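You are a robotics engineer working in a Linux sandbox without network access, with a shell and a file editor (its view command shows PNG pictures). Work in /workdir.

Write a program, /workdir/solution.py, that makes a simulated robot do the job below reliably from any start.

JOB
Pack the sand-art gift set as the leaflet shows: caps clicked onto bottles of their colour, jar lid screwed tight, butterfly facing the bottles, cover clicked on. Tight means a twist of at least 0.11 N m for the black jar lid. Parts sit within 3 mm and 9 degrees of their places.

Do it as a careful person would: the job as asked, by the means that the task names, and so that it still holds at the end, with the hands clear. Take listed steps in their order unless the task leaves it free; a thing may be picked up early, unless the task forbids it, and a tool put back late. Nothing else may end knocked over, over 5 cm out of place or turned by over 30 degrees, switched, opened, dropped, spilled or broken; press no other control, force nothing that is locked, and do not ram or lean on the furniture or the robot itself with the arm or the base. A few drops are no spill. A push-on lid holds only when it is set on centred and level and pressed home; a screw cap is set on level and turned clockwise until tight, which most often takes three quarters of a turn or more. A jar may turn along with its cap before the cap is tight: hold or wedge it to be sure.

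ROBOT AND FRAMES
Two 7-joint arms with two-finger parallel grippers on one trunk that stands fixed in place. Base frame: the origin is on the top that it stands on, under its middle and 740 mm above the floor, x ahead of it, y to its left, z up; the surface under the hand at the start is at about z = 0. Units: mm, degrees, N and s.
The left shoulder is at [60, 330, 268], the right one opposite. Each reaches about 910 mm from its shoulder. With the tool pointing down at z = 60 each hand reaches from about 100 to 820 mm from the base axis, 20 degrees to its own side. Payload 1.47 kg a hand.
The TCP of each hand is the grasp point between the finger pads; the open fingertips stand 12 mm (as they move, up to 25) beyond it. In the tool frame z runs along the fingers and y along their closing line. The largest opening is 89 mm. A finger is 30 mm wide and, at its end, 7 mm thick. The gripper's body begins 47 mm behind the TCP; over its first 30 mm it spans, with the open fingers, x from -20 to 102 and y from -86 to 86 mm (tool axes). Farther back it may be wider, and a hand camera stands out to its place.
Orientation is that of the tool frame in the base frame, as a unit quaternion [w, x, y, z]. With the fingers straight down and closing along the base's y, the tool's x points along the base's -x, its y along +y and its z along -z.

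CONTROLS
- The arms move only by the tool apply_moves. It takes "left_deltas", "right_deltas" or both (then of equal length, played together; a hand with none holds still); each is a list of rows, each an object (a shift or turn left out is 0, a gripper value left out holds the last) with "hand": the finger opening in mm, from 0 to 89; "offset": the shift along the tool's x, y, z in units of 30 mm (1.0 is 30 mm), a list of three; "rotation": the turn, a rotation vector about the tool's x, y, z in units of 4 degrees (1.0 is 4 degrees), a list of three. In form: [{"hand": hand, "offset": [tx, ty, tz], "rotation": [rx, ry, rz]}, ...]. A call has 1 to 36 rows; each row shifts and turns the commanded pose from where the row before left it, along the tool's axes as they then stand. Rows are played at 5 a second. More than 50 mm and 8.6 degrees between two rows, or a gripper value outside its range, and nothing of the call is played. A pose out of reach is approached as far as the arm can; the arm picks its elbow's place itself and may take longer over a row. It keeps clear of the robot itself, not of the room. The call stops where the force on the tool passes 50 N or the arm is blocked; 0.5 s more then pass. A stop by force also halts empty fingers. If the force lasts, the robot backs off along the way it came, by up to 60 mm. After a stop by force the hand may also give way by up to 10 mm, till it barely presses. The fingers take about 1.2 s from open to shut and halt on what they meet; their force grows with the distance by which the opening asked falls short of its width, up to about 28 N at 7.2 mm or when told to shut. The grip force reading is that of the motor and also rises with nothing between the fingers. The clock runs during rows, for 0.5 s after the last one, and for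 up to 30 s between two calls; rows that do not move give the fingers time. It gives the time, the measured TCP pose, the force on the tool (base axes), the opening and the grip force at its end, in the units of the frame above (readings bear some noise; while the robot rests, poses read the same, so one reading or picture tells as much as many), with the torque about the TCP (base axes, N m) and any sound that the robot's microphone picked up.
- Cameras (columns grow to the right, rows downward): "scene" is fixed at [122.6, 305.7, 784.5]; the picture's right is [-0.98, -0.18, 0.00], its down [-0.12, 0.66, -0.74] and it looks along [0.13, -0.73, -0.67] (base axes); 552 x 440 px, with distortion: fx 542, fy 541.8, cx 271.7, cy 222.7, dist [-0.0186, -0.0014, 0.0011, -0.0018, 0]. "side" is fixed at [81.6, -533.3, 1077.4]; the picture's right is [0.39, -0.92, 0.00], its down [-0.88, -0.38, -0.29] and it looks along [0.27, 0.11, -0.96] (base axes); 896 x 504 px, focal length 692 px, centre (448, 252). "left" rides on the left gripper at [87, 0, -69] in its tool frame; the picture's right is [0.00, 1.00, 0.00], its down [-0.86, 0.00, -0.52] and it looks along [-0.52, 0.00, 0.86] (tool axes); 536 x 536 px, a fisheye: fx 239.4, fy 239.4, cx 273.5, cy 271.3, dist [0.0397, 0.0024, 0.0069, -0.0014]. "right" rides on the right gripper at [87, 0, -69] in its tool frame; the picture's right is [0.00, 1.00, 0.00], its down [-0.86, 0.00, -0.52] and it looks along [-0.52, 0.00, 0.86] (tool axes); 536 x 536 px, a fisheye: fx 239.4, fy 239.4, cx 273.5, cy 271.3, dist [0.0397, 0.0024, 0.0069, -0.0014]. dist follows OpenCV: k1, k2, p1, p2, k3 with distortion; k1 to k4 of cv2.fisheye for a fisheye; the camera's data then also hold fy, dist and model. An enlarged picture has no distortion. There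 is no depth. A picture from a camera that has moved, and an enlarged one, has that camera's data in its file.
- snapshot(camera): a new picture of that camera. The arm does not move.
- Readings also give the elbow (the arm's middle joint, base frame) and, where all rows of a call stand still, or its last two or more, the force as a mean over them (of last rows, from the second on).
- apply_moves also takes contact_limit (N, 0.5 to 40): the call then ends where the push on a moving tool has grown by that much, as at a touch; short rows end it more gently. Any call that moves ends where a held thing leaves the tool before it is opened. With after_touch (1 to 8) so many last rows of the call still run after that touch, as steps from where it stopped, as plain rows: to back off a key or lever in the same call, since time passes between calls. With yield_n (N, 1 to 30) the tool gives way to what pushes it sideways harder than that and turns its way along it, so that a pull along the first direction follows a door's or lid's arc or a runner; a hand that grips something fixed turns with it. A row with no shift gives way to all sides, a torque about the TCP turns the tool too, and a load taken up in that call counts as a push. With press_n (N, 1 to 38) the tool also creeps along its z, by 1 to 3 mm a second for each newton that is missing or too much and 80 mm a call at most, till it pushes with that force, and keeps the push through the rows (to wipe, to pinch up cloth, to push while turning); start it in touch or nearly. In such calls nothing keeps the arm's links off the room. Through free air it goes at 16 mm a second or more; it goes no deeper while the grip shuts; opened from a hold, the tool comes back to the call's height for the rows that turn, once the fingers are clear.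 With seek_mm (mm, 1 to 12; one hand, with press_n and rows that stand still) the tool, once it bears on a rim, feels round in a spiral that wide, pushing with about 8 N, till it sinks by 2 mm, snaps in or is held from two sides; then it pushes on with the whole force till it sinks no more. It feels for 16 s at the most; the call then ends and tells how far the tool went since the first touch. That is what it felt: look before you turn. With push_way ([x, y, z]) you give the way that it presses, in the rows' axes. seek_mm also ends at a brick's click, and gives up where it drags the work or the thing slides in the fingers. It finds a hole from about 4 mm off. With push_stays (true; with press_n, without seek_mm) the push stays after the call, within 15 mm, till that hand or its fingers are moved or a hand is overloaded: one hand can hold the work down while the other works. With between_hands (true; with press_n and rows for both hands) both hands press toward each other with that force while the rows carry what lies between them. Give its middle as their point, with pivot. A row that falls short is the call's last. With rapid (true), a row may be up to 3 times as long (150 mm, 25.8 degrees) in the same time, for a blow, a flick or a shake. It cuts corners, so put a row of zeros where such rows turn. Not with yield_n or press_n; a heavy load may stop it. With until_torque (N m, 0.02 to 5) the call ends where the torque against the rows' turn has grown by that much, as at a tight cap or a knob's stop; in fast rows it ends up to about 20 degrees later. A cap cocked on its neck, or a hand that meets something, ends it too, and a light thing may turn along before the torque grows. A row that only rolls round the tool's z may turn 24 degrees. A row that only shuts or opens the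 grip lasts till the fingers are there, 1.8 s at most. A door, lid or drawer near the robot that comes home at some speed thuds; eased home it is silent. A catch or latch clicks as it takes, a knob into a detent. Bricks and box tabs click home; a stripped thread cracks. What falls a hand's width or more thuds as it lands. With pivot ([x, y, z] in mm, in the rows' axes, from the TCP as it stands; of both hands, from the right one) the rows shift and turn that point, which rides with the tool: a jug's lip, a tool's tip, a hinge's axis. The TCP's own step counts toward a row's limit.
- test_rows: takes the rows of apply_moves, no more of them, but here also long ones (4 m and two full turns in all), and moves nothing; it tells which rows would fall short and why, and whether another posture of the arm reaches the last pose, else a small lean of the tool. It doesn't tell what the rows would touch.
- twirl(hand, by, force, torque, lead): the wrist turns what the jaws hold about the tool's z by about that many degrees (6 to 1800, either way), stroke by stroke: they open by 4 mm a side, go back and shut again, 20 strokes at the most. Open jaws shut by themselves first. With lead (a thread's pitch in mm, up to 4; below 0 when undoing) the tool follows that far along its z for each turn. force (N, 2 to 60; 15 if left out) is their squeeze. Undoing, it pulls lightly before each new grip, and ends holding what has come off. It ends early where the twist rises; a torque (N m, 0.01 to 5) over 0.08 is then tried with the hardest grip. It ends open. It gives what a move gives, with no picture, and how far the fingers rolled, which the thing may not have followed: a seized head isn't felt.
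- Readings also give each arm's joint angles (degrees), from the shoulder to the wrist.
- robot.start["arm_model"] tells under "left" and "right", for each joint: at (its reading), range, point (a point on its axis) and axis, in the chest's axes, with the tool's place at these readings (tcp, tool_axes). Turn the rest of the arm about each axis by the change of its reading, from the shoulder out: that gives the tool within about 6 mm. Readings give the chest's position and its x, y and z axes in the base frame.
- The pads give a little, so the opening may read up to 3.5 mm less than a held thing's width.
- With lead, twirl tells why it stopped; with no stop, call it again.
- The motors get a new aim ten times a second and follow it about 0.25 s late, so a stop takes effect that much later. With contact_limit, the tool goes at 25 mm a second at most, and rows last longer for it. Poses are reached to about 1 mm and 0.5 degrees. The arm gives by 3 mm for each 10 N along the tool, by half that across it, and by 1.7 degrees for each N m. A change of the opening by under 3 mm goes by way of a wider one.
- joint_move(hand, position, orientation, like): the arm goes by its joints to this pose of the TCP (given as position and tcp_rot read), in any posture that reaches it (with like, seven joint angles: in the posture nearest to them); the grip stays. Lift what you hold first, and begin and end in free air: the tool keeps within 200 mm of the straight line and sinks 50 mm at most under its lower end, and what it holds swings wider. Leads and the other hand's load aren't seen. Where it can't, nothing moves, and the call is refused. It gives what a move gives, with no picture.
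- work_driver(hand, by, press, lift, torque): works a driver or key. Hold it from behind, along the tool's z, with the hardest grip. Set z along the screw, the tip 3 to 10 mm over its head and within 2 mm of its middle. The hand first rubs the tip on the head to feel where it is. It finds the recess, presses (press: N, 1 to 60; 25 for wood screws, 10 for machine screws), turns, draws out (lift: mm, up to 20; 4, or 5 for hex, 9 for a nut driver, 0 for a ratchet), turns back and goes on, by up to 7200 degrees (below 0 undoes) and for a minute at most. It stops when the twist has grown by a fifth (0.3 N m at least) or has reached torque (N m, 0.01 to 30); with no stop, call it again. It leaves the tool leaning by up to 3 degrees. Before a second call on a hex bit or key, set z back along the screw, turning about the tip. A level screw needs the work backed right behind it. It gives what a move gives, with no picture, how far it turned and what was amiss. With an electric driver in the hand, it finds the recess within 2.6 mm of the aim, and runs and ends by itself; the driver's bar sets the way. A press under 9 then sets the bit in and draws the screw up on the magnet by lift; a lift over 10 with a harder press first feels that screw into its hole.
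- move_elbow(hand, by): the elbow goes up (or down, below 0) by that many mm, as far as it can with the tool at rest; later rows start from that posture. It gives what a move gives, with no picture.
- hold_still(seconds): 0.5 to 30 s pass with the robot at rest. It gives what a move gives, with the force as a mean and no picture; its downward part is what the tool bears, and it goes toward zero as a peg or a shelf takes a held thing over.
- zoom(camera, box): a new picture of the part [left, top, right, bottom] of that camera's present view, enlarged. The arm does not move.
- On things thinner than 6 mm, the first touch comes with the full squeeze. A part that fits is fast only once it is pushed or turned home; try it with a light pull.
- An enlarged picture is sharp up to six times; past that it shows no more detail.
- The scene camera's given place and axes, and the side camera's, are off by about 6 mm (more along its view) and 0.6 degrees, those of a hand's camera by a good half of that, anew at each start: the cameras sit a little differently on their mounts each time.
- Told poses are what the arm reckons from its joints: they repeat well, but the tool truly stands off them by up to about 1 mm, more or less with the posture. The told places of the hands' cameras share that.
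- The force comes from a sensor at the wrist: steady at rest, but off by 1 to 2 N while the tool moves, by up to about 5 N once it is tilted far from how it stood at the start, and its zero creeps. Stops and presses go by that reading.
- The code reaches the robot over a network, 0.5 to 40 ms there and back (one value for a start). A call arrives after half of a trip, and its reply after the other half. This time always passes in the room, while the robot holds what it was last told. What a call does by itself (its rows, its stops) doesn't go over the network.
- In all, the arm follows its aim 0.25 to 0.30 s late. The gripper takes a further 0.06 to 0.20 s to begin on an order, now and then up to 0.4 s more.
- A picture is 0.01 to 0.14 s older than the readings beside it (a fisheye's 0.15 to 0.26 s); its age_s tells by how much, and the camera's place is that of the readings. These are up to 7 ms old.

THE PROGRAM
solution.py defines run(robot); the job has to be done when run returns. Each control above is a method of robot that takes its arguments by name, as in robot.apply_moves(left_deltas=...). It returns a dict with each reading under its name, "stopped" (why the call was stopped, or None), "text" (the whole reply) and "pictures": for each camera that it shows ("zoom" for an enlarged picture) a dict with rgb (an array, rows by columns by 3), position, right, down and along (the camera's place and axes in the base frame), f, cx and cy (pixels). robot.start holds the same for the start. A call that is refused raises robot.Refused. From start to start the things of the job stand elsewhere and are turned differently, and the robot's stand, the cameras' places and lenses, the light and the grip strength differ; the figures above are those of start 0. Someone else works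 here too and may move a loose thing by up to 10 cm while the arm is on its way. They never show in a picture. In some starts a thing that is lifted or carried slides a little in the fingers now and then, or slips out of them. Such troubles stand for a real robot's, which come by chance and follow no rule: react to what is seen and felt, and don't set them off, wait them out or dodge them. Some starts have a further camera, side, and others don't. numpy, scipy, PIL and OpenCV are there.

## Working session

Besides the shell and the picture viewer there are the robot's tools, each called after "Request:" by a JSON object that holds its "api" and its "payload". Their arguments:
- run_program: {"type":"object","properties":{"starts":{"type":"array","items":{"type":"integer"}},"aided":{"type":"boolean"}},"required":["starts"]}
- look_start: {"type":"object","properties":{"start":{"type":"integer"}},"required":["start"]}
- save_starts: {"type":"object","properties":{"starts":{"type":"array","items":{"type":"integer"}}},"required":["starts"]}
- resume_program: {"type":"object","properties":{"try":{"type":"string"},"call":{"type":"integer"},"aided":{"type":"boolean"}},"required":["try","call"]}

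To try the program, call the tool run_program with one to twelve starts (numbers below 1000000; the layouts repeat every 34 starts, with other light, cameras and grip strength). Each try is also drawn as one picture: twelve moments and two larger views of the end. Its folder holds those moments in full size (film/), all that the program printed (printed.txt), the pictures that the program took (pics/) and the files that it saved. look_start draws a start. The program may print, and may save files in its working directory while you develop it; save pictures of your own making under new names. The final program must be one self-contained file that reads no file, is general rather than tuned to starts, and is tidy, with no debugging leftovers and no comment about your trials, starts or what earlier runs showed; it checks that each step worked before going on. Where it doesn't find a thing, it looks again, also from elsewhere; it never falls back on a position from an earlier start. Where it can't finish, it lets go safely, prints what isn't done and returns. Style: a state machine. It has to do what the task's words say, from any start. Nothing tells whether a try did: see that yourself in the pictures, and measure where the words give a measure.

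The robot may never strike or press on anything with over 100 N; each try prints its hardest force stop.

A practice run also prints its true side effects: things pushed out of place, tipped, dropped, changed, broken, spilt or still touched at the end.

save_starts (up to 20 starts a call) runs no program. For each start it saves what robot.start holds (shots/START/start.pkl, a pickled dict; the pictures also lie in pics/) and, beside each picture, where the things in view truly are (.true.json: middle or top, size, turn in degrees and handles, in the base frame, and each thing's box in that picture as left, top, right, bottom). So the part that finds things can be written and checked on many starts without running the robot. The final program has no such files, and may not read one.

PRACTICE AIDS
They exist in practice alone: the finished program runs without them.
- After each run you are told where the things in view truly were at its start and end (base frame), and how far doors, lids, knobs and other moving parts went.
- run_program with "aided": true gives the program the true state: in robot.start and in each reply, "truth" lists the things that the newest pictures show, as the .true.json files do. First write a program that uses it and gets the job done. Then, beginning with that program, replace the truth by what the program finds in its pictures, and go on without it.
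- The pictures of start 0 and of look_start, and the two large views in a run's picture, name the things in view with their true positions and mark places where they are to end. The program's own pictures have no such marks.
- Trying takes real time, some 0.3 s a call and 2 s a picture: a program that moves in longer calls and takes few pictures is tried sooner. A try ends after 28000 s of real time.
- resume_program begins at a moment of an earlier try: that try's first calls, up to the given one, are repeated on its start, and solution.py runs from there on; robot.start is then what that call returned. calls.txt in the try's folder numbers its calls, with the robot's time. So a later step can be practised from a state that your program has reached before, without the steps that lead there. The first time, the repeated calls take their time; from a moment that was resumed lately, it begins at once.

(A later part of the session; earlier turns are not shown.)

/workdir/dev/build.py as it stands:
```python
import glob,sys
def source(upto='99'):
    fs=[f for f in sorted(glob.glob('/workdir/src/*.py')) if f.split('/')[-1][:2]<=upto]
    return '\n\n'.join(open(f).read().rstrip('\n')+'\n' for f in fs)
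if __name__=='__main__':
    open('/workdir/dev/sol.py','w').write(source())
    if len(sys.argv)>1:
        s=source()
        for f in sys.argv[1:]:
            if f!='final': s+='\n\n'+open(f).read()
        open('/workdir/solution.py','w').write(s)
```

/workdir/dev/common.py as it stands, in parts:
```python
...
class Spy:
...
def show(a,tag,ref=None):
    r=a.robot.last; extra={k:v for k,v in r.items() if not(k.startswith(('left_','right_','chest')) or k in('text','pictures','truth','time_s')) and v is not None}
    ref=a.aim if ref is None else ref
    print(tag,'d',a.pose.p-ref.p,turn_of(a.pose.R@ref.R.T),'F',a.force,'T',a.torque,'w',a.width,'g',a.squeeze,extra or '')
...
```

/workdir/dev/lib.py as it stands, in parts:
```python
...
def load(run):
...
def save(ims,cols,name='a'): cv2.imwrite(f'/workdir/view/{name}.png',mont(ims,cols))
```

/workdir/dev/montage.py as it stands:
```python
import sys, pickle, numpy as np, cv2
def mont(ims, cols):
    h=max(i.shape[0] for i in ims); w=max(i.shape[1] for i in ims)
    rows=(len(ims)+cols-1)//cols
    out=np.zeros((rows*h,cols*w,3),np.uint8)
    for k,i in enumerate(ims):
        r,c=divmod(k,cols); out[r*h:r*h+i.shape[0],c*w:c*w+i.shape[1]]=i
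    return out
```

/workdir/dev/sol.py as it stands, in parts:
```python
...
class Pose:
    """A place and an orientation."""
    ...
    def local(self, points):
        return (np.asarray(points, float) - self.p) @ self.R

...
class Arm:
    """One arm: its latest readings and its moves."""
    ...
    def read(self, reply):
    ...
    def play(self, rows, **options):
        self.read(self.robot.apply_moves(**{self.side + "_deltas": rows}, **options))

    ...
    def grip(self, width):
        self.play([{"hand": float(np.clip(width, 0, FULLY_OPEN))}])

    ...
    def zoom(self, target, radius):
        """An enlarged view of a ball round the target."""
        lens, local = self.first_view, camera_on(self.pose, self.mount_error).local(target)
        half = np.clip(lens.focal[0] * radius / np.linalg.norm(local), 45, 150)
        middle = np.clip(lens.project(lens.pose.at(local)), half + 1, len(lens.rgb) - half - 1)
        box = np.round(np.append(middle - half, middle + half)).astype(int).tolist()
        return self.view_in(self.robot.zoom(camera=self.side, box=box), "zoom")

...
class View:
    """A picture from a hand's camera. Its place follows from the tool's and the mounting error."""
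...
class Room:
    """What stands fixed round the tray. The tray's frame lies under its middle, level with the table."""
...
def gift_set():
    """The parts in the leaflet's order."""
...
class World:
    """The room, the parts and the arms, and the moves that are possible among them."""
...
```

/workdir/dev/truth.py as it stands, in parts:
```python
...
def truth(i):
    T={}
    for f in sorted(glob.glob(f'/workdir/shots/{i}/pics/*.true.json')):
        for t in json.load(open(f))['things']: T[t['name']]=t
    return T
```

```bash
cd /workdir && sed -E "s/\{\"right joints[^}]*\}//; s/'head pan, tilt': \[[^]]*\],?//; s/\{'stopped.*/STOP/; s/\"right joints[^]]*\],?//" runs/014_start2/printed.txt | cut -c1-170 | head -75
```

```text
cal [-4.32  1.13  0.25  0.1  -0.02  0.17] [ 416.64 -312.75   -0.21] [0.   0.   0.03] 0.9800785634118967
red bottle arrived d [-0.3   1.3   0.43] [ 0.2   0.11 -0.1 ] F [-0.1  0.1  0. ] T [-0.03  0.    0.02] w 38.0 g 0.0 {}
  fit [0.2  0.3  0.06] 1.0
  above d [ 0.    0.7  -0.17] [ 0.2   0.11 -0.1 ] F [-0.2  0.3  0. ] T [-0.06 -0.01  0.01] w 38.0 g 0.0 
  above again d [ 0.6  -0.6  -0.27] [ 0.2   0.11 -0.1 ] F [-0.1  0.4  0.1] T [-0.07 -0.02  0.01] w 38.0 g 0.0 
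  down d [-0.2  -0.5   0.43] [ 0.26  0.02 -0.1 ] F [-0.3  0.3  0. ] T [-0.06 -0.04  0.  ] w 38.0 g 0.0 
  grip d [-0.2  -0.5   0.33] [ 0.2   0.11 -0.1 ] F [-0.1  0.2  0.2] T [-0.06 -0.01  0.01] w 28.1 g 27.4 
  lift d [-0.7  -0.3   0.43] [ 0.2   0.11 -0.1 ] F [-0.3  0.3 -0.3] T [-0.06 -0.04  0.  ] w 28.1 g 27.7 
  inhand [-0.68 -0.04  0.58  0.14  0.19] 1.0
  inhand [-0.17  0.05  0.29  0.02  0.2 ] 1.0
  over d [-0.16  0.23 -0.14] [-0.11 -0.01  0.03] F [-0.1  0.2 -0.3] T [-0.05  0.    0.01] w 28.1 g 27.7 
  over again d [-0.26  0.33  0.16] [-0.11 -0.01  0.03] F [ 0.1  0.1 -0.3] T [-0.03  0.02  0.  ] w 28.1 g 28.2 
  in d [ 0.44  0.23 -0.24] [-0.11 -0.01  0.03] F [-0.4  0.2  0.9] T [-0.06 -0.01  0.01] w 28.1 g 27.4 STOP
  open d [ 0.34  0.23 -0.34] [-0.11 -0.01  0.03] F [-0.1  0.2  0.1] T [-0.04  0.    0.01] w 37.7 g 0.0 
  seat fit [0.73 0.23 0.01] 0.96 truth [ 0.4  -0.27  0.71] 0 [18.0, 71.0]
yellow bottle no plan
red cap no plan
yellow cap no plan
jar arrived d [ 0.7   0.4  -0.38] [-0.1   0.13  0.07] F [-0.1  0.   0. ] T [-0.02 -0.01  0.01] w 47.6 g 0.0 {}
  fit [-0.08  0.   -0.01] 0.93
  above d [-0.02  0.6   0.32] [0.01 0.11 0.07] F [-0.1  0.2 -0.1] T [-0.05 -0.01  0.  ] w 47.6 g 0.2 
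  above again d [ 0.58 -0.7   0.42] [0.01 0.11 0.07] F [-0.1  0.3  0.1] T [-0.07 -0.01  0.  ] w 47.6 g 0.0 
  down d [ 0.28 -0.7  -0.08] [0.01 0.11 0.07] F [-0.2  0.2  0.2] T [-0.05 -0.04  0.  ] w 47.6 g 0.2 
  grip d [ 0.28 -0.6   0.12] [-0.1   0.13  0.07] F [-0.2  0.3  0.6] T [-0.06 -0.01  0.01] w 37.7 g 28.2 
  lift d [-0.02 -0.4   0.12] [0.   0.   0.07] F [-0.1  0.2 -0.4] T [-0.04 -0.02  0.  ] w 37.7 g 27.8 
  inhand [-1.2   0.02  0.57  0.15  1.5 ] 0.99
  inhand [-0.58  0.04  0.91  0.14  0.85] 0.96
  over d [-0.11  0.18 -0.04] [-0.1  -0.13  0.03] F [ 0.   0.  -0.3] T [-0.02  0.    0.  ] w 37.7 g 27.8 
  in d [ 0.39  0.88 -1.14] [-0.1  -0.13  0.03] F [-0.4  0.2  0.7] T [-0.04  0.    0.01] w 37.7 g 27.7 STOP
  open d [ 0.39  0.88 -1.24] [-0.1  -0.13  0.03] F [-0.2  0.2  0. ] T [-0.04 -0.03  0.01] w 48.4 g 0.1 
  seat fit [ 0.33  0.33 -0.46] 0.92 truth [0.4  0.77 0.21] 0 [18.0, 61.0]
funnel arrived d [0.4  0.   0.12] [-0.01 -0.11  0.18] F [0.2 0.3 0.1] T [-0.04  0.03  0.01] w 49.6 g 0.0 {}
  fit [-0.09 -0.35 -0.08] 1.0
  above d [-0.01 -0.45 -0.68] [-0.01 -0.11  0.07] F [-0.1  0.2  0. ] T [-0.04 -0.01  0.01] w 49.6 g 0.0 
  above again d [ 0.29 -0.45  0.52] [-0.03 -0.23  0.07] F [-0.1  0.2  0. ] T [-0.04 -0.01  0.  ] w 49.6 g 0.0 
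  down d [-0.11  0.05  0.92] [-0.01 -0.11  0.07] F [-0.1  0.1 -0.2] T [-0.03 -0.02  0.  ] w 49.6 g 0.0 
  grip d [-0.11  0.15  0.82] [-0.01 -0.11  0.07] F [0.  0.2 0.3] T [-0.03  0.01  0.01] w 40.0 g 27.5 
  lift d [ 0.19 -0.15  1.22] [-0.01 -0.11  0.07] F [-0.1  0.3 -0.3] T [-0.04 -0.01  0.  ] w 40.0 g 27.1 
  inhand [-0.86  0.07  1.08 -0.28 -0.69] 0.99
  inhand [-0.08  0.04 -0.06 -0.11 -0.01] 0.99
  over d [-0.34 -0.59 -0.4 ] [ 0.    0.   -0.15] F [-0.1  0.2 -0.1] T [-0.04 -0.02  0.01] w 40.0 g 27.2 
  over again d [-0.04  0.21  0.5 ] [ 0.    0.   -0.03] F [-0.2  0.2 -0.1] T [-0.04 -0.03  0.  ] w 40.0 g 27.1 
  in d [-0.14  0.41 -2.  ] [ 0.    0.   -0.15] F [-1.1  0.3  0.5] T [-0.05  0.03  0.  ] w 40.0 g 27.2 STOP
  open d [ 0.86  0.01 -2.2 ] [ 0.    0.   -0.15] F [0.  0.1 0.1] T [-0.03  0.01  0.  ] w 49.9 g 0.0 
  seat fit [ 0.4   0.51 -2.26] 1.0 truth [ 0.36  0.77 -1.79] 0 [20.0, 64.0]
tube arrived d [-0.3  -0.7  -0.19] [-0.21 -0.14 -0.3 ] F [ 0.2  0.2 -0.2] T [-0.03  0.03  0.  ] w 28.1 g 0.0 {}
  fit [ 0.07  0.07 -0.05] 0.93
  above d [ 0.23 -0.47 -0.09] [-0.11 -0.01  0.06] F [0.  0.3 0.1] T [-0.06  0.    0.02] w 28.1 g 0.1 
  above again d [ 0.13 -0.27 -0.29] [-0.11 -0.01  0.06] F [0.1 0.1 0.2] T [-0.02  0.01  0.01] w 28.1 g 0.0 
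  down d [-0.17  0.03  0.01] [-0.11 -0.01  0.06] F [ 0.4  0.3 -0.3] T [-0.05  0.05  0.01] w 28.1 g 0.0 
  grip d [-0.37 -0.07 -0.39] [-0.11 -0.01  0.06] F [ 0.   0.3 -0.2] T [-0.06  0.01  0.01] w 18.0 g 27.7 
  lift d [-0.27 -0.37  0.11] [-0.11 -0.01  0.17] F [ 0.2  0.1 -0.2] T [-0.03  0.02  0.01] w 18.0 g 27.7 
  inhand [-8.67 -0.57  7.1   0.45 -2.13] 0.79
  inhand [-1.23 -0.01  1.04 -0.07  2.56] 0.9
  over d [-0.08 -0.31 -0.23] [ 0.18 -0.14  0.08] F [-0.3  0.2  0.1] T [-0.04 -0.05  0.  ] w 18.0 g 28.0 
  over again d [ 0.22  0.79 -0.33] [ 0.02 -0.16  0.08] F [ 0.   0.3 -0.1] T [-0.06 -0.02  0.01] w 18.0 g 28.2 
  in d [0.62 0.79 7.67] [ 0.09 -0.07  0.08] F [0.  0.3 0.8] T [-0.07  0.01  0.01] w 17.7 g 27.9 STOP
  open d [0.52 0.79 7.57] [ 0.09 -0.07  0.08] F [-0.1  0.1  0. ] T [-0.03 -0.01  0.  ] w 28.1 g 0.0 
  seat fit [ 0.68 -0.44  4.82] 0.78 truth [ 2.34 -9.23 16.21] 0 [34.0, 102.0]
brush arrived d [-0.4   0.   -0.43] [-0.11 -0.11 -0.  ] F [ 0.   0.1 -0.1] T [-0.02 -0.01  0.01] w 22.3 g 0.2 {}
  fit [-0.04 -0.23  0.01] 0.94
  above d [ 0.04 -0.37 -0.03] [-0.11  0.   -0.11] F [-0.1  0.3 -0.1] T [-0.05 -0.01  0.01] w 22.3 g 0.0 
  above again d [0.24 0.53 0.27] [-0.11 -0.11 -0.11] F [ 0.   0.3 -0.3] T [-0.06 -0.01  0.01] w 22.3 g 0.2 
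  down d [0.14 0.63 0.17] [-0.11 -0.11 -0.11] F [-0.2  0.2 -0.2] T [-0.05 -0.03  0.01] w 22.3 g 0.0 
  grip d [0.04 0.63 0.17] [-0.11 -0.11 -0.11] F [-0.2  0.2 -0.2] T [-0.06 -0.03  0.01] w 15.7 g 27.5 
  lift d [-0.36  0.53 -0.13] [-0.11 -0.11 -0.11] F [ 0.   0.3 -0.1] T [-0.06 -0.01 -0.01] w 15.7 g 27.5 
  inhand [-0.22  0.04 -0.76 -0.32 -0.9 ] 0.98
  inhand [ 0.08 -0.01 -0.16 -0.12 -0.06] 0.99
  over d [0.42 0.37 0.2 ] [-0.03 -0.11 -0.16] F [ 0.   0.3 -0.1] T [-0.06  0.    0.01] w 15.7 g 28.0 
  over again d [-0.18 -0.63 -0.2 ] [ 0.    0.   -0.05] F [-0.3 -0.1  0. ] T [ 0.   -0.04  0.01] w 15.7 g 27.6 
  in d [ 0.22 -0.63  1.1 ] [-0.03 -0.11 -0.16] F [0.1 0.  1. ] T [-0.03 -0.02  0.01] w 15.7 g 27.7 STOP
  open d [-0.78 -0.33  1.1 ] [ 0.    0.   -0.16] F [ 0.   0.2 -0.1] T [-0.05  0.    0.01] w 22.9 g 0.0 
  seat fit [-2.33  0.33 -2.81] 0.9 truth [-0.68 -0.23  0.21] 0 [18.0, 88.0]
lid arrived d [0.3  1.1  0.06] [ 0.11 -0.03  0.09] F [ 0.1  0.2 -0.2] T [-0.04  0.02  0.02] w 50.8 g 0.1 {}
  fit [-0.17  0.14 -0.26] 1.0
```

```bash
cd /workdir/dev && cat > s1.py <<'E'
from lib import *
D=pickle.load(open('/workdir/runs/014_start2/saved.pkl','rb')); e=np.array([-4.32,1.13,0.25,0.1,-0.02,0.17]); ims=[]
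for i,s in enumerate(D['shots']):
    if s['tag'].startswith(('hand','after tube','after brush')):
        n=s['tag'].split()[-1]; v=View(s['pic'],s['p'],s['width'],e); t=[t for t in s['truth'] if t['name'].endswith(n) and ('bottle' not in n or 'red' in t['name'])]
        if t: print(i,s['tag'],v.tool.local(t[0]['centre']),t[0]['tilt'])
        im=v.rgb[:,:,::-1].astype(np.uint8); ims.append(cv2.resize(im,None,fx=.6,fy=.6,interpolation=cv2.INTER_AREA))
save([ims[k] for k in(0,2,4,6,7,8,9,11,12)],5)
E
python3 s1.py
```

```text
14 hand red bottle [-0.1  -0.18 21.  ] 0
15 hand red bottle [-0.33 -0.41 20.6 ] 0
18 hand jar [-0.95 -0.14 22.8 ] 0
19 hand jar [-0.8   0.09 22.6 ] 0
22 hand funnel [-0.24 -0.22 30.9 ] 0
23 hand funnel [-0.01  0.33 30.8 ] 0
26 hand tube [ 0.27 -0.3  30.8 ] 0
27 hand tube [ 0.14  0.56 30.  ] 0
28 after tube [-0.34 -1.52 72.61] 0
30 hand brush [ 0.26  0.23 29.7 ] 0
31 hand brush [-0.26 -0.19 29.7 ] 0
32 after brush [-0.76  0.93 78.7 ] 0
34 hand lid [ 0.95  0.   19.6 ] 0
35 hand lid [ 0.8  -0.06 19.6 ] 0
```

View /workdir/view/a.png

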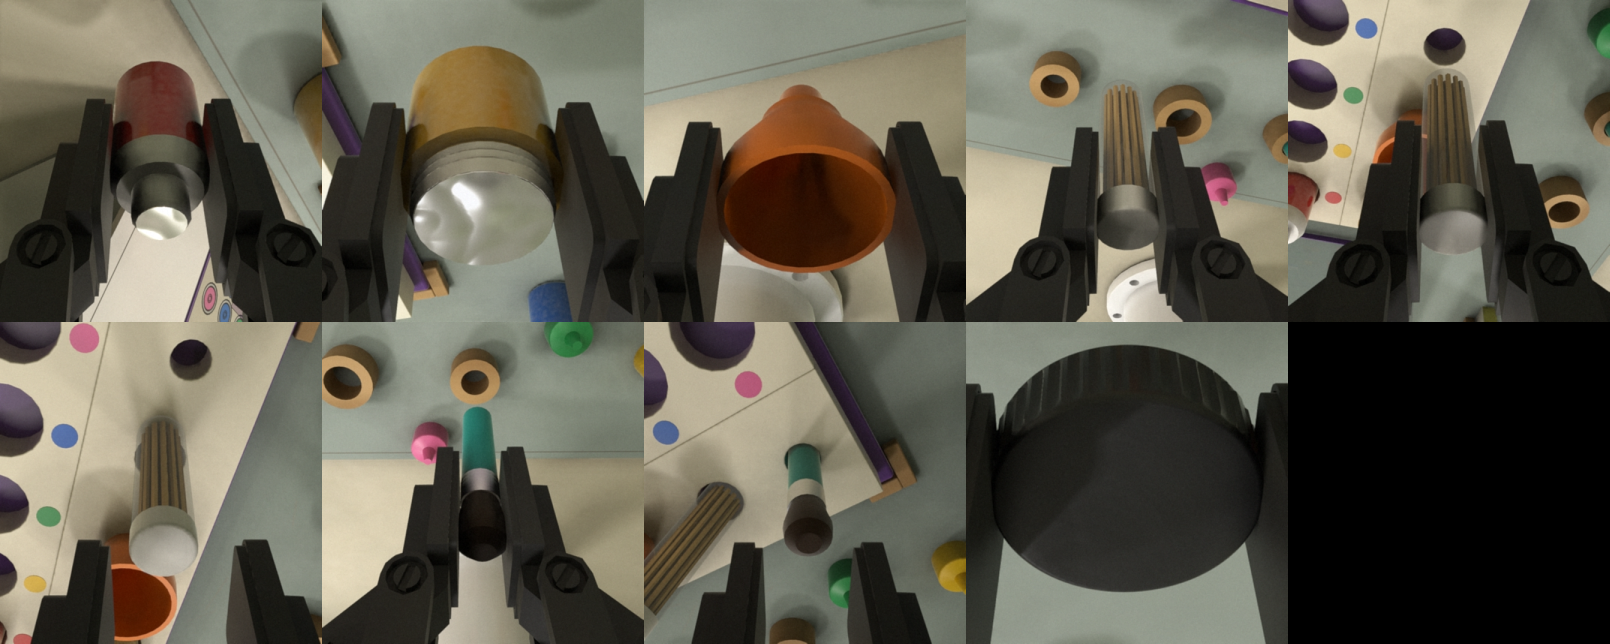

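```bash
cd /workdir && python3 - <<'E'
s=open('dev/common.py').read()
s=s.replace("""k in('text','pictures','truth','time_s')) and v is not None}""","""k in('text','pictures','truth','time_s','stopped') or k.startswith(('head','right j','left j','stopped'))) and v is not None}
    if r.get('stopped'): extra['stop']=r['stopped'][:70]""")
s+='''
def restore(robot,path):
    e,tp,tR,poses,p,R_=pickle.load(open(path,'rb'))
    st=pickle.load(open('/workdir/shots/2/start.pkl','rb')); robot.start['pictures']=st['pictures']
    L,R=Arm(robot,'left'),Arm(robot,'right'); R.mount_error=e; tray=Pose(tp,tR)
    W=World(Room(tray),gift_set(),[L,R])
    for q in W.parts: q.pose=Pose(*poses[q.name])
    return W,L,R,Pose(p,R_)
'''
open('dev/common.py','w').write(s)
E
cat > dev/e7.py <<'E'
def run(robot):
    robot=Spy(robot); W,L,R,tool=restore(robot,'/workdir/runs/014_start2/state.pkl'); ref=R.pose
    def st(tag):
        show(R,tag,ref); R.zoom(R.pose.p,40); print('     ',[(n,robot.truth[n]['yaw'],robot.truth[n]['tilt'],robot.truth[n]['foot_top_z']) for n in('jar','lid')])
    st('begin')
    for k in range(4):
        R.play([{'rotation':[0,0,3]}]*5,press_n=8,until_torque=.2); st('turn')
    print(R.text)
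    R.grip(49); R.play([{'rotation':[0,0,-6]}]*15); R.grip(0); st('regrip')
    for k in range(5):
        R.play([{'rotation':[0,0,3]}]*5,press_n=8 if k<3 else 25,until_torque=.2); st('turn')
    print(R.text)
E
python3 dev/build.py dev/common.py dev/e7.py
```

```text
(no output)
```

Request:
{"api": "resume_program", "payload": {"try": "014_start2", "call": 163, "aided": true}}

```text
start 2: the program ran to its end; ended at 208 s after 23 calls; force stops 0; side effects: gift jar lid is still touched; picture: runs/015_start2/film.png
truly, at the start (base frame, mm): red sand bottle middle [533.0, -540.0, 27.0], turned 55.0 degrees; yellow sand bottle middle [540.0, -632.0, 27.0], turned -104.0 degrees; green sand bottle middle [162.0, -518.0, 27.0], turned -130.0 degrees; blue sand bottle middle [310.0, -477.0, 39.0], turned -160.0 degrees; pink sand bottle middle [190.0, -587.0, 27.0], turned -46.0 degrees; glitter jar middle [475.0, -476.0, 33.0], turned 113.0 degrees; orange funnel middle [221.0, -410.0, 34.0], turned 15.0 degrees; stick tube middle [300.0, -209.0, 46.0], turned -156.0 degrees; teal brush middle [271.0, -325.0, 47.0], turned -90.0 degrees; butterfly card pack middle [271.0, -55.0, 51.0], turned -90.0 degrees; red nozzle cap middle [477.0, -623.0, 25.0], turned 78.0 degrees; yellow nozzle cap middle [278.0, -425.0, 25.0], turned 112.0 degrees; green nozzle cap middle [295.0, -373.0, 25.0], turned 4.0 degrees; blue nozzle cap middle [402.0, -498.0, 25.0], turned -166.0 degrees; pink nozzle cap middle [225.0, -298.0, 25.0], turned -87.0 degrees; black jar lid middle [422.0, -575.0, 18.0], turned 56.0 degrees
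truly, at the end (base frame, mm): red sand bottle middle [438.0, -236.0, 44.0], turned -170.0 degrees; yellow sand bottle middle [540.0, -632.0, 27.0], turned -104.0 degrees; green sand bottle middle [162.0, -518.0, 27.0], turned -130.0 degrees; blue sand bottle middle [310.0, -477.0, 39.0], turned -160.0 degrees; pink sand bottle middle [190.0, -587.0, 27.0], turned -46.0 degrees; glitter jar middle [378.0, -242.0, 39.0], turned 135.0 degrees; orange funnel middle [378.0, -302.0, 42.0], turned 30.0 degrees; stick tube middle [376.0, -336.0, 58.0], turned 116.0 degrees; teal brush middle [376.0, -391.0, 53.0], turned -120.0 degrees; butterfly card pack middle [271.0, -55.0, 51.0], turned -90.0 degrees; red nozzle cap middle [477.0, -623.0, 25.0], turned 78.0 degrees; yellow nozzle cap middle [278.0, -425.0, 25.0], turned 112.0 degrees; green nozzle cap middle [295.0, -373.0, 25.0], turned 4.0 degrees; blue nozzle cap middle [402.0, -498.0, 25.0], turned -166.0 degrees; pink nozzle cap middle [225.0, -298.0, 25.0], turned -87.0 degrees; black jar lid middle [378.0, -241.0, 58.0], turned -55.0 degrees
_joint angles: [-41.6, -10.1, -2.9, 110.2, -0.5, 80.0, -134.5]
left_elbow: [58.1, 332.0, 566.1]
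right_position: [378.6, -242.0, 79.3]
right_tcp_rot: [-0.001, 0.131, 0.991, 0.002]
right_contact_force: [-2.3, -0.1, 8.7]
right_torque: [-0.02, 0.05, 0.03]
right_gripper_width: 39.7
right_grip_force: 27.0
right_joint angles: [-55.0, -32.6, 74.5, 153.3, 45.9, 46.6, 176.5]
right_elbow: [18.0, -181.0, 522.1]
right joints allow a turn about the tool's z of: [10.0, -360.0]
chest position: [-0.0, 0.0, 268.0]
chest axes: [[1.0, 0.0, 0.0001], [0.0, 1.0, -0.0001], [-0.0001, 0.0001, 1.0]]
head pan, tilt: [-24.8, 56.1]
regrip d [-0.2  0.4 -5.4] [ -0.33  -0.01 119.93] F [-0.1  0.3  0.3] T [-0.08  0.01  0.01] w 39.7 g 27.7 
      [('jar', 140.0, 0, [18.0, 61.0]), ('lid', -110.0, 0, [54.0, 66.0])]
turn d [ 0.5  0.7 -6.1] [-0.18  0.08 60.14] F [-2.7  1.4  7.2] T [-0.05  0.06  0.03] w 39.7 g 27.7 
      [('jar', 138.0, 0, [18.0, 60.0]), ('lid', -170.0, 0, [54.0, 66.0])]
turn d [ 0.9  0.4 -6.4] [-0.04  0.11 -0.11] F [-0.8  0.4  6.3] T [-0.06  0.07  0.03] w 39.7 g 28.2 
      [('jar', 138.0, 0, [18.0, 61.0]), ('lid', 130.0, 0, [53.0, 65.0])]
turn d [ 1.4  0.  -6.6] [ -0.01   0.29 -60.19] F [-1.5 -1.1  7.1] T [-0.12  0.05  0.03] w 39.7 g 28.1 
      [('jar', 137.0, 0, [18.0, 60.0]), ('lid', 70.0, 0, [53.0, 65.0])]
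turn d [  1.4  -0.4 -13.7] [   0.08   -0.1  -120.27] F [-7.5 -4.8 22.3] T [-0.08  0.13  0.04] w 39.1 g 28.0 
      [('jar', 136.0, 0, [18.0, 60.0]), ('lid', 5.0, 0, [52.0, 64.0])]
turn d [  0.5  -0.1 -14.4] [   0.5     0.21 -179.74] F [-10.8  -4.   24.9] T [0.   0.11 0.14] w 39.1 g 28.3 
      [('jar', 135.0, 1, [17.0, 60.0]), ('lid', -55.0, 1, [52.0, 64.0])]
time_s: 208.2
left_position: [362.5, 631.0, 335.2]
left_tcp_rot: [-0.001, -0.707, 0.708, -0.001]
left_contact_force: [0.2, 0.4, -0.1]
left_torque: [-0.07, 0.02, 0.01]
left_gripper_width: 88.7
left_grip_force: 0.0
left_joint angles: [-41.6, -10.1, -2.9, 110.1, -0.5, 80.1, -134.5]
left_elbow: [57.8, 332.0, 566.1]
right_position: [377.7, -242.1, 66.9]
right_tcp_rot: [0.001, -0.386, 0.923, 0.001]
right_contact_force: [-10.8, -4.0, 24.9]
right_torque: [0.0, 0.11, 0.14]
right_gripper_width: 39.1
right_grip_force: 28.3
right_joint angles: [-33.5, -12.8, 51.8, 156.5, 19.0, 33.0, 136.2]
right_elbow: [55.3, -277.0, 561.1]
right joints allow a turn about the tool's z of: [70.0, -320.0]
chest position: [-0.1, 0.0, 268.0]
chest axes: [[1.0, 0.0, 0.0003], [0.0, 1.0, -0.0002], [-0.0003, 0.0002, 1.0]]
head pan, tilt: [-24.8, 56.1]
```

```bash
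cd /workdir && ls -la . src dev runs && wc -l src/*.py dev/*.py && cat runs/015_start2/printed.txt | head -60
```

```text
.:
total 92
drwxr-xr-x  9 agent agent  4096 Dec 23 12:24 .
drwxr-xr-x 22 root  root   4096 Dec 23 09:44 ..
drwxr-xr-x  3 agent agent  4096 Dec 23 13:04 dev
drwxr-xr-x  2 agent agent  4096 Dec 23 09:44 pics
drwxr-xr-x 18 agent agent  4096 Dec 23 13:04 runs
drwxr-xr-x 36 agent agent  4096 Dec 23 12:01 shots
-rw-r--r--  1 agent agent 54748 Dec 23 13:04 solution.py
drwxr-xr-x  2 agent agent  4096 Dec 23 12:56 src
drwxr-xr-x  3 agent agent  4096 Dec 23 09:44 start0
drwxr-xr-x  2 agent agent  4096 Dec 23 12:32 view

dev:
total 4612
drwxr-xr-x 3 agent agent    4096 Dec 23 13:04 .
drwxr-xr-x 9 agent agent    4096 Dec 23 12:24 ..
drwxr-xr-x 2 agent agent    4096 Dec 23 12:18 __pycache__
-rw-r--r-- 1 agent agent    4518 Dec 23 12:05 base.py
-rw-r--r-- 1 agent agent     450 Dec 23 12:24 build.py
-rw-r--r-- 1 agent agent     684 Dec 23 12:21 carve.py
-rw-r--r-- 1 agent agent    1656 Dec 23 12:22 carve2.py
-rw-r--r-- 1 agent agent    3099 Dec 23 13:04 common.py
-rw-r--r-- 1 agent agent     766 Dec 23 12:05 e1.py
-rw-r--r-- 1 agent agent    1289 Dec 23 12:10 e2.py
-rw-r--r-- 1 agent agent    1397 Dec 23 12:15 e3.py
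-rw-r--r-- 1 agent agent    1198 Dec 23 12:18 e4.py
-rw-r--r-- 1 agent agent    3943 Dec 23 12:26 e5.py
-rw-r--r-- 1 agent agent    3615 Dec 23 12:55 e6.py
-rw-r--r-- 1 agent agent     640 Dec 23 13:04 e7.py
-rw-r--r-- 1 agent agent    1278 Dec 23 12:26 fake.py
-rw-r--r-- 1 agent agent    2926 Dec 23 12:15 kin0.py
-rw-r--r-- 1 agent agent    2029 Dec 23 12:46 lib.py
-rw-r--r-- 1 agent agent     624 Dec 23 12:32 m1.py
-rw-r--r-- 1 agent agent    1382 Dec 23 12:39 m10.py
-rw-r--r-- 1 agent agent    1227 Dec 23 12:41 m11.py
-rw-r--r-- 1 agent agent     430 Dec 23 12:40 m12.py
-rw-r--r-- 1 agent agent    2686 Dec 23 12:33 m2.py
-rw-r--r-- 1 agent agent     631 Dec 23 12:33 m3.py
-rw-r--r-- 1 agent agent     248 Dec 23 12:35 m4.py
-rw-r--r-- 1 agent agent     331 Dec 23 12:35 m5.py
-rw-r--r-- 1 agent agent     316 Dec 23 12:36 m6.py
-rw-r--r-- 1 agent agent    1117 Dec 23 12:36 m7.py
-rw-r--r-- 1 agent agent     849 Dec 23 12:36 m8.py
-rw-r--r-- 1 agent agent    1307 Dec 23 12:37 m9.py
-rw-r--r-- 1 agent agent     322 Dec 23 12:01 montage.py
-rw-r--r-- 1 agent agent     260 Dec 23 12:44 p1.py
-rw-r--r-- 1 agent agent    2471 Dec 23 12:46 p2.py
-rw-r--r-- 1 agent agent     640 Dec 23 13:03 s1.py
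-rw-r--r-- 1 agent agent     587 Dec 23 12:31 show.py
-rw-r--r-- 1 agent agent   51005 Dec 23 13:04 sol.py
-rw-r--r-- 1 agent agent    1582 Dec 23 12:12 tools.py
-rw-r--r-- 1 agent agent     187 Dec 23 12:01 truth.py
-rw-r--r-- 1 agent agent 4510172 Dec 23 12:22 vox.pkl

runs:
total 72
drwxr-xr-x 18 agent agent 4096 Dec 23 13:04 .
drwxr-xr-x  9 agent agent 4096 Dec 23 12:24 ..
drwxr-xr-x  3 agent agent 4096 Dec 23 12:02 003_start23
drwxr-xr-x  4 agent agent 4096 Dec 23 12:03 004_start23
drwxr-xr-x  4 agent agent 4096 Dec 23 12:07 005_start23
drwxr-xr-x  4 agent agent 4096 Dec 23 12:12 006_start17
drwxr-xr-x  4 agent agent 4096 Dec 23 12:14 007_start23
drwxr-xr-x  4 agent agent 4096 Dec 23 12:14 008_start23
drwxr-xr-x  4 agent agent 4096 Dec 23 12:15 009_start23
drwxr-xr-x  4 agent agent 4096 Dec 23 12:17 010_start23
drwxr-xr-x  4 agent agent 4096 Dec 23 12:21 011_start23
drwxr-xr-x  4 agent agent 4096 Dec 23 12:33 012_start10
drwxr-xr-x  4 agent agent 4096 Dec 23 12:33 012_start13
drwxr-xr-x  4 agent agent 4096 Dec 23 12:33 012_start28
drwxr-xr-x  4 agent agent 4096 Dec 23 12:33 012_start4
drwxr-xr-x  4 agent agent 4096 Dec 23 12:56 013_start2
drwxr-xr-x  4 agent agent 4096 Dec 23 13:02 014_start2
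drwxr-xr-x  4 agent agent 4096 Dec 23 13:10 015_start2

src:
total 80
drwxr-xr-x 2 agent agent 4096 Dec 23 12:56 .
drwxr-xr-x 9 agent agent 4096 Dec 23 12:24 ..
-rw-r--r-- 1 agent agent  315 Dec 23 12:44 00_head.py
-rw-r--r-- 1 agent agent 4287 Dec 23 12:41 10_geometry.py
-rw-r--r-- 1 agent agent 7977 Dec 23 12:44 20_body.py
-rw-r--r-- 1 agent agent 8658 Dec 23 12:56 30_motion.py
-rw-r--r-- 1 agent agent 3183 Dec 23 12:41 40_views.py
-rw-r--r-- 1 agent agent 8666 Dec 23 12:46 45_shapes.py
-rw-r--r-- 1 agent agent 2719 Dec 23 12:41 48_fitting.py
-rw-r--r-- 1 agent agent 4088 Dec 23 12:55 50_room.py
-rw-r--r-- 1 agent agent 6233 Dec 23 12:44 60_planner.py
-rw-r--r-- 1 agent agent 4861 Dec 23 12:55 65_world.py
    10 src/00_head.py
   129 src/10_geometry.py
   160 src/20_body.py
   194 src/30_motion.py
    68 src/40_views.py
   146 src/45_shapes.py
    50 src/48_fitting.py
    83 src/50_room.py
   127 src/60_planner.py
   100 src/65_world.py
    84 dev/base.py
    11 dev/build.py
    13 dev/carve.py
    21 dev/carve2.py
    53 dev/common.py
    14 dev/e1.py
    21 dev/e2.py
    26 dev/e3.py
    25 dev/e4.py
    55 dev/e5.py
    58 dev/e6.py
    12 dev/e7.py
    21 dev/fake.py
    53 dev/kin0.py
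    33 dev/lib.py
    14 dev/m1.py
    24 dev/m10.py
    17 dev/m11.py
     8 dev/m12.py
    49 dev/m2.py
    10 dev/m3.py
     5 dev/m4.py
     5 dev/m5.py
     9 dev/m6.py
    20 dev/m7.py
    14 dev/m8.py
    22 dev/m9.py
     8 dev/montage.py
     4 dev/p1.py
    43 dev/p2.py
     8 dev/s1.py
     9 dev/show.py
  1085 dev/sol.py
    27 dev/tools.py
     6 dev/truth.py
  2954 total
begin d [0. 0. 0.] [0. 0. 0.] F [-0.2  0.1  0.7] T [-0.03  0.01  0.02] w 39.7 g 26.5 {'arm_model': {'left': {'at': [44.68, 5.09, 4.94, 101.98, -0.47, 72.95, -130.22], 'range': [[-175.0, 175.0], [-116.0, 118.0], [-175.0, 175.0], [-3.0, 181.0], [-175.0, 175.0], [-95.0, 178.0], [-175.0, 175.0]], 'point': [[60.0, 330.0, 0.0], [60.0, 330.0, 0.0], [78.5, 311.7, 291.9], [112.4, 271.9, 287.2], [339.1, 5.1, 260.9], [339.1, 5.1, 260.9], [388.3, -52.9, 163.9]], 'axis': [[0.0, 0.0, -1.0], [0.7032, 0.711, 0.0], [-0.0631, 0.0624, -0.9961], [0.7615, 0.6481, -0.0076], [-0.6179, 0.7295, 0.2933], [0.7631, 0.6462, 0.0003], [-0.0002, -0.0002, 1.0]], 'slides': [False, False, False, False, False, False, False], 'tcp': [388.3, -52.9, 14.1], 'tool_axes': [[-1.0, -0.0006, -0.0002], [-0.0006, 1.0, 0.0002], [0.0002, 0.0002, -1.0]]}, 'right': {'at': [-64.61, -22.75, 34.78, 120.12, 12.97, 79.13, 145.53], 'range': [[-175.0, 175.0], [-116.0, 118.0], [-175.0, 175.0], [-3.0, 181.0], [-175.0, 175.0], [-95.0, 178.0], [-175.0, 175.0]], 'point': [[60.0, -330.0, 0.0], [60.0, -330.0, 0.0], [11.4, -227.6, 270.2], [55.5, -250.7, 286.9], [354.5, -434.7, 296.7], [354.5, -434.7, 296.7], [417.2, -477.7, 199.8]], 'axis': [[0.0, 0.0, 1.0], [0.9034, 0.4288, 0.0], [-0.1658, 0.3494, 0.9222], [0.5164, 0.8274, -0.2206], [0.8099, -0.5556, -0.188], [0.5656, 0.8247, -0.0002], [0.0004, -0.0006, -1.0]], 'slides': [False, False, False, False, False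, False, False], 'tcp': [417.2, -477.8, 50.0], 'tool_axes': [[-1.0, -0.0005, -0.0004], [-0.0005, 1.0, -0.0006], [0.0004, -0.0006, -1.0]]}}, 'stop': 'stopped in row 6 (right hand): the force on the tool changed by as muc'}
      [('jar', 143.0, 0, [18.0, 61.0]), ('lid', 131.0, 0, [56.0, 68.0])]
turn d [ 0.4  0.2 -0.5] [  0.1    0.33 -59.95] F [-3.5 -0.2  8.2] T [-0.13  0.11  0.04] w 39.7 g 27.4 
      [('jar', 142.0, 0, [18.0, 61.0]), ('lid', 71.0, 0, [55.0, 68.0])]
turn d [ 0.6  0.6 -0.9] [   0.15    0.08 -120.18] F [-3.3  0.5  8. ] T [-0.02  0.21  0.04] w 39.7 g 27.2 
      [('jar', 142.0, 0, [18.0, 60.0]), ('lid', 10.0, 0, [55.0, 67.0])]
turn d [ 0.9  0.3 -1.3] [ -0.5   -0.21 179.89] F [-0.9  0.8  7.1] T [0.03 0.1  0.03] w 39.7 g 27.2 
      [('jar', 141.0, 0, [18.0, 60.0]), ('lid', -50.0, 0, [54.0, 67.0])]
turn d [ 1.4  0.  -2. ] [ -0.02  -0.03 119.81] F [-2.3 -0.1  8.7] T [-0.02  0.05  0.03] w 39.7 g 27.0 
      [('jar', 140.0, 0, [18.0, 60.0]), ('lid', -110.0, 0, [54.0, 66.0])]
time_s: 194.1
left_position: [362.6, 631.0, 335.3]
left_tcp_rot: [-0.001, -0.707, 0.708, -0.001]
left_contact_force: [0.4, 0.0, 0.2]
left_torque: [0.0, 0.05, 0.0]
left_gripper_width: 88.7
left_grip_force: 0.0
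left_joint angles: [-41.6, -10.1, -2.9, 110.2, -0.5, 80.0, -134.5]
left_elbow: [58.1, 332.0, 566.1]
right_position: [378.6, -242.0, 79.3]
right_tcp_rot: [-0.001, 0.131, 0.991, 0.002]
right_contact_force: [-2.3, -0.1, 8.7]
right_torque: [-0.02, 0.05, 0.03]
right_gripper_width: 39.7
right_grip_force: 27.0
right_joint angles: [-55.0, -32.6, 74.5, 153.3, 45.9, 46.6, 176.5]
right_elbow: [18.0, -181.0, 522.1]
right joints allow a turn about the tool's z of: [10.0, -360.0]
chest position: [-0.0, 0.0, 268.0]
chest axes: [[1.0, 0.0, 0.0001], [0.0, 1.0, -0.0001], [-0.0001, 0.0001, 1.0]]
head pan, tilt: [-24.8, 56.1]
regrip d [-0.2  0.4 -5.4] [ -0.33  -0.01 119.93] F [-0.1  0.3  0.3] T [-0.08  0.01  0.01] w 39.7 g 27.7 
      [('jar', 140.0, 0, [18.0, 61.0]), ('lid', -110.0, 0, [54.0, 66.0])]
turn d [ 0.5  0.7 -6.1] [-0.18  0.08 60.14] F [-2.7  1.4  7.2] T [-0.05  0.06  0.03] w 39.7 g 27.7 
      [('jar', 138.0, 0, [18.0, 60.0]), ('lid', -170.0, 0, [54.0, 66.0])]
turn d [ 0.9  0.4 -6.4] [-0.04  0.11 -0.11] F [-0.8  0.4  6.3] T [-0.06  0.07  0.03] w 39.7 g 28.2 
      [('jar', 138.0, 0, [18.0, 61.0]), ('lid', 130.0, 0, [53.0, 65.0])]
turn d [ 1.4  0.  -6.6] [ -0.01   0.29 -60.19] F [-1.5 -1.1  7.1] T [-0.12  0.05  0.03] w 39.7 g 28.1 
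      [('jar', 137.0, 0, [18.0, 60.0]), ('lid', 70.0, 0, [53.0, 65.0])]
turn d [  1.4  -0.4 -13.7] [   0.08   -0.1  -120.27] F [-7.5 -4.8 22.3] T [-0.08  0.13  0.04] w 39.1 g 28.0 
      [('jar', 136.0, 0, [18.0, 60.0]), ('lid', 5.0, 0, [52.0, 64.0])]
turn d [  0.5  -0.1 -14.4] [   0.5     0.21 -179.74] F [-10.8  -4.   24.9] T [0.   0.11 0.14] w 39.1 g 28.3 
      [('jar', 135.0, 1, [17.0, 60.0]), ('lid', -55.0, 1, [52.0, 64.0])]
time_s: 208.2
left_position: [362.5, 631.0, 335.2]
left_tcp_rot: [-0.001, -0.707, 0.708, -0.001]
left_contact_force: [0.2, 0.4, -0.1]
left_torque: [-0.07, 0.02, 0.01]
left_gripper_width: 88.7
left_grip_force: 0.0
left_joint angles: [-41.6, -10.1, -2.9, 110.1, -0.5, 80.1, -134.5]
left_elbow: [57.8, 332.0, 566.1]
right_position: [377.7, -242.1, 66.9]
right_tcp_rot: [0.001, -0.386, 0.923, 0.001]
right_contact_force: [-10.8, -4.0, 24.9]
right_torque: [0.0, 0.11, 0.14]
right_gripper_width: 39.1
right_grip_force: 28.3
right_joint angles: [-33.5, -12.8, 51.8, 156.5, 19.0, 33.0, 136.2]
right_elbow: [55.3, -277.0, 561.1]
```

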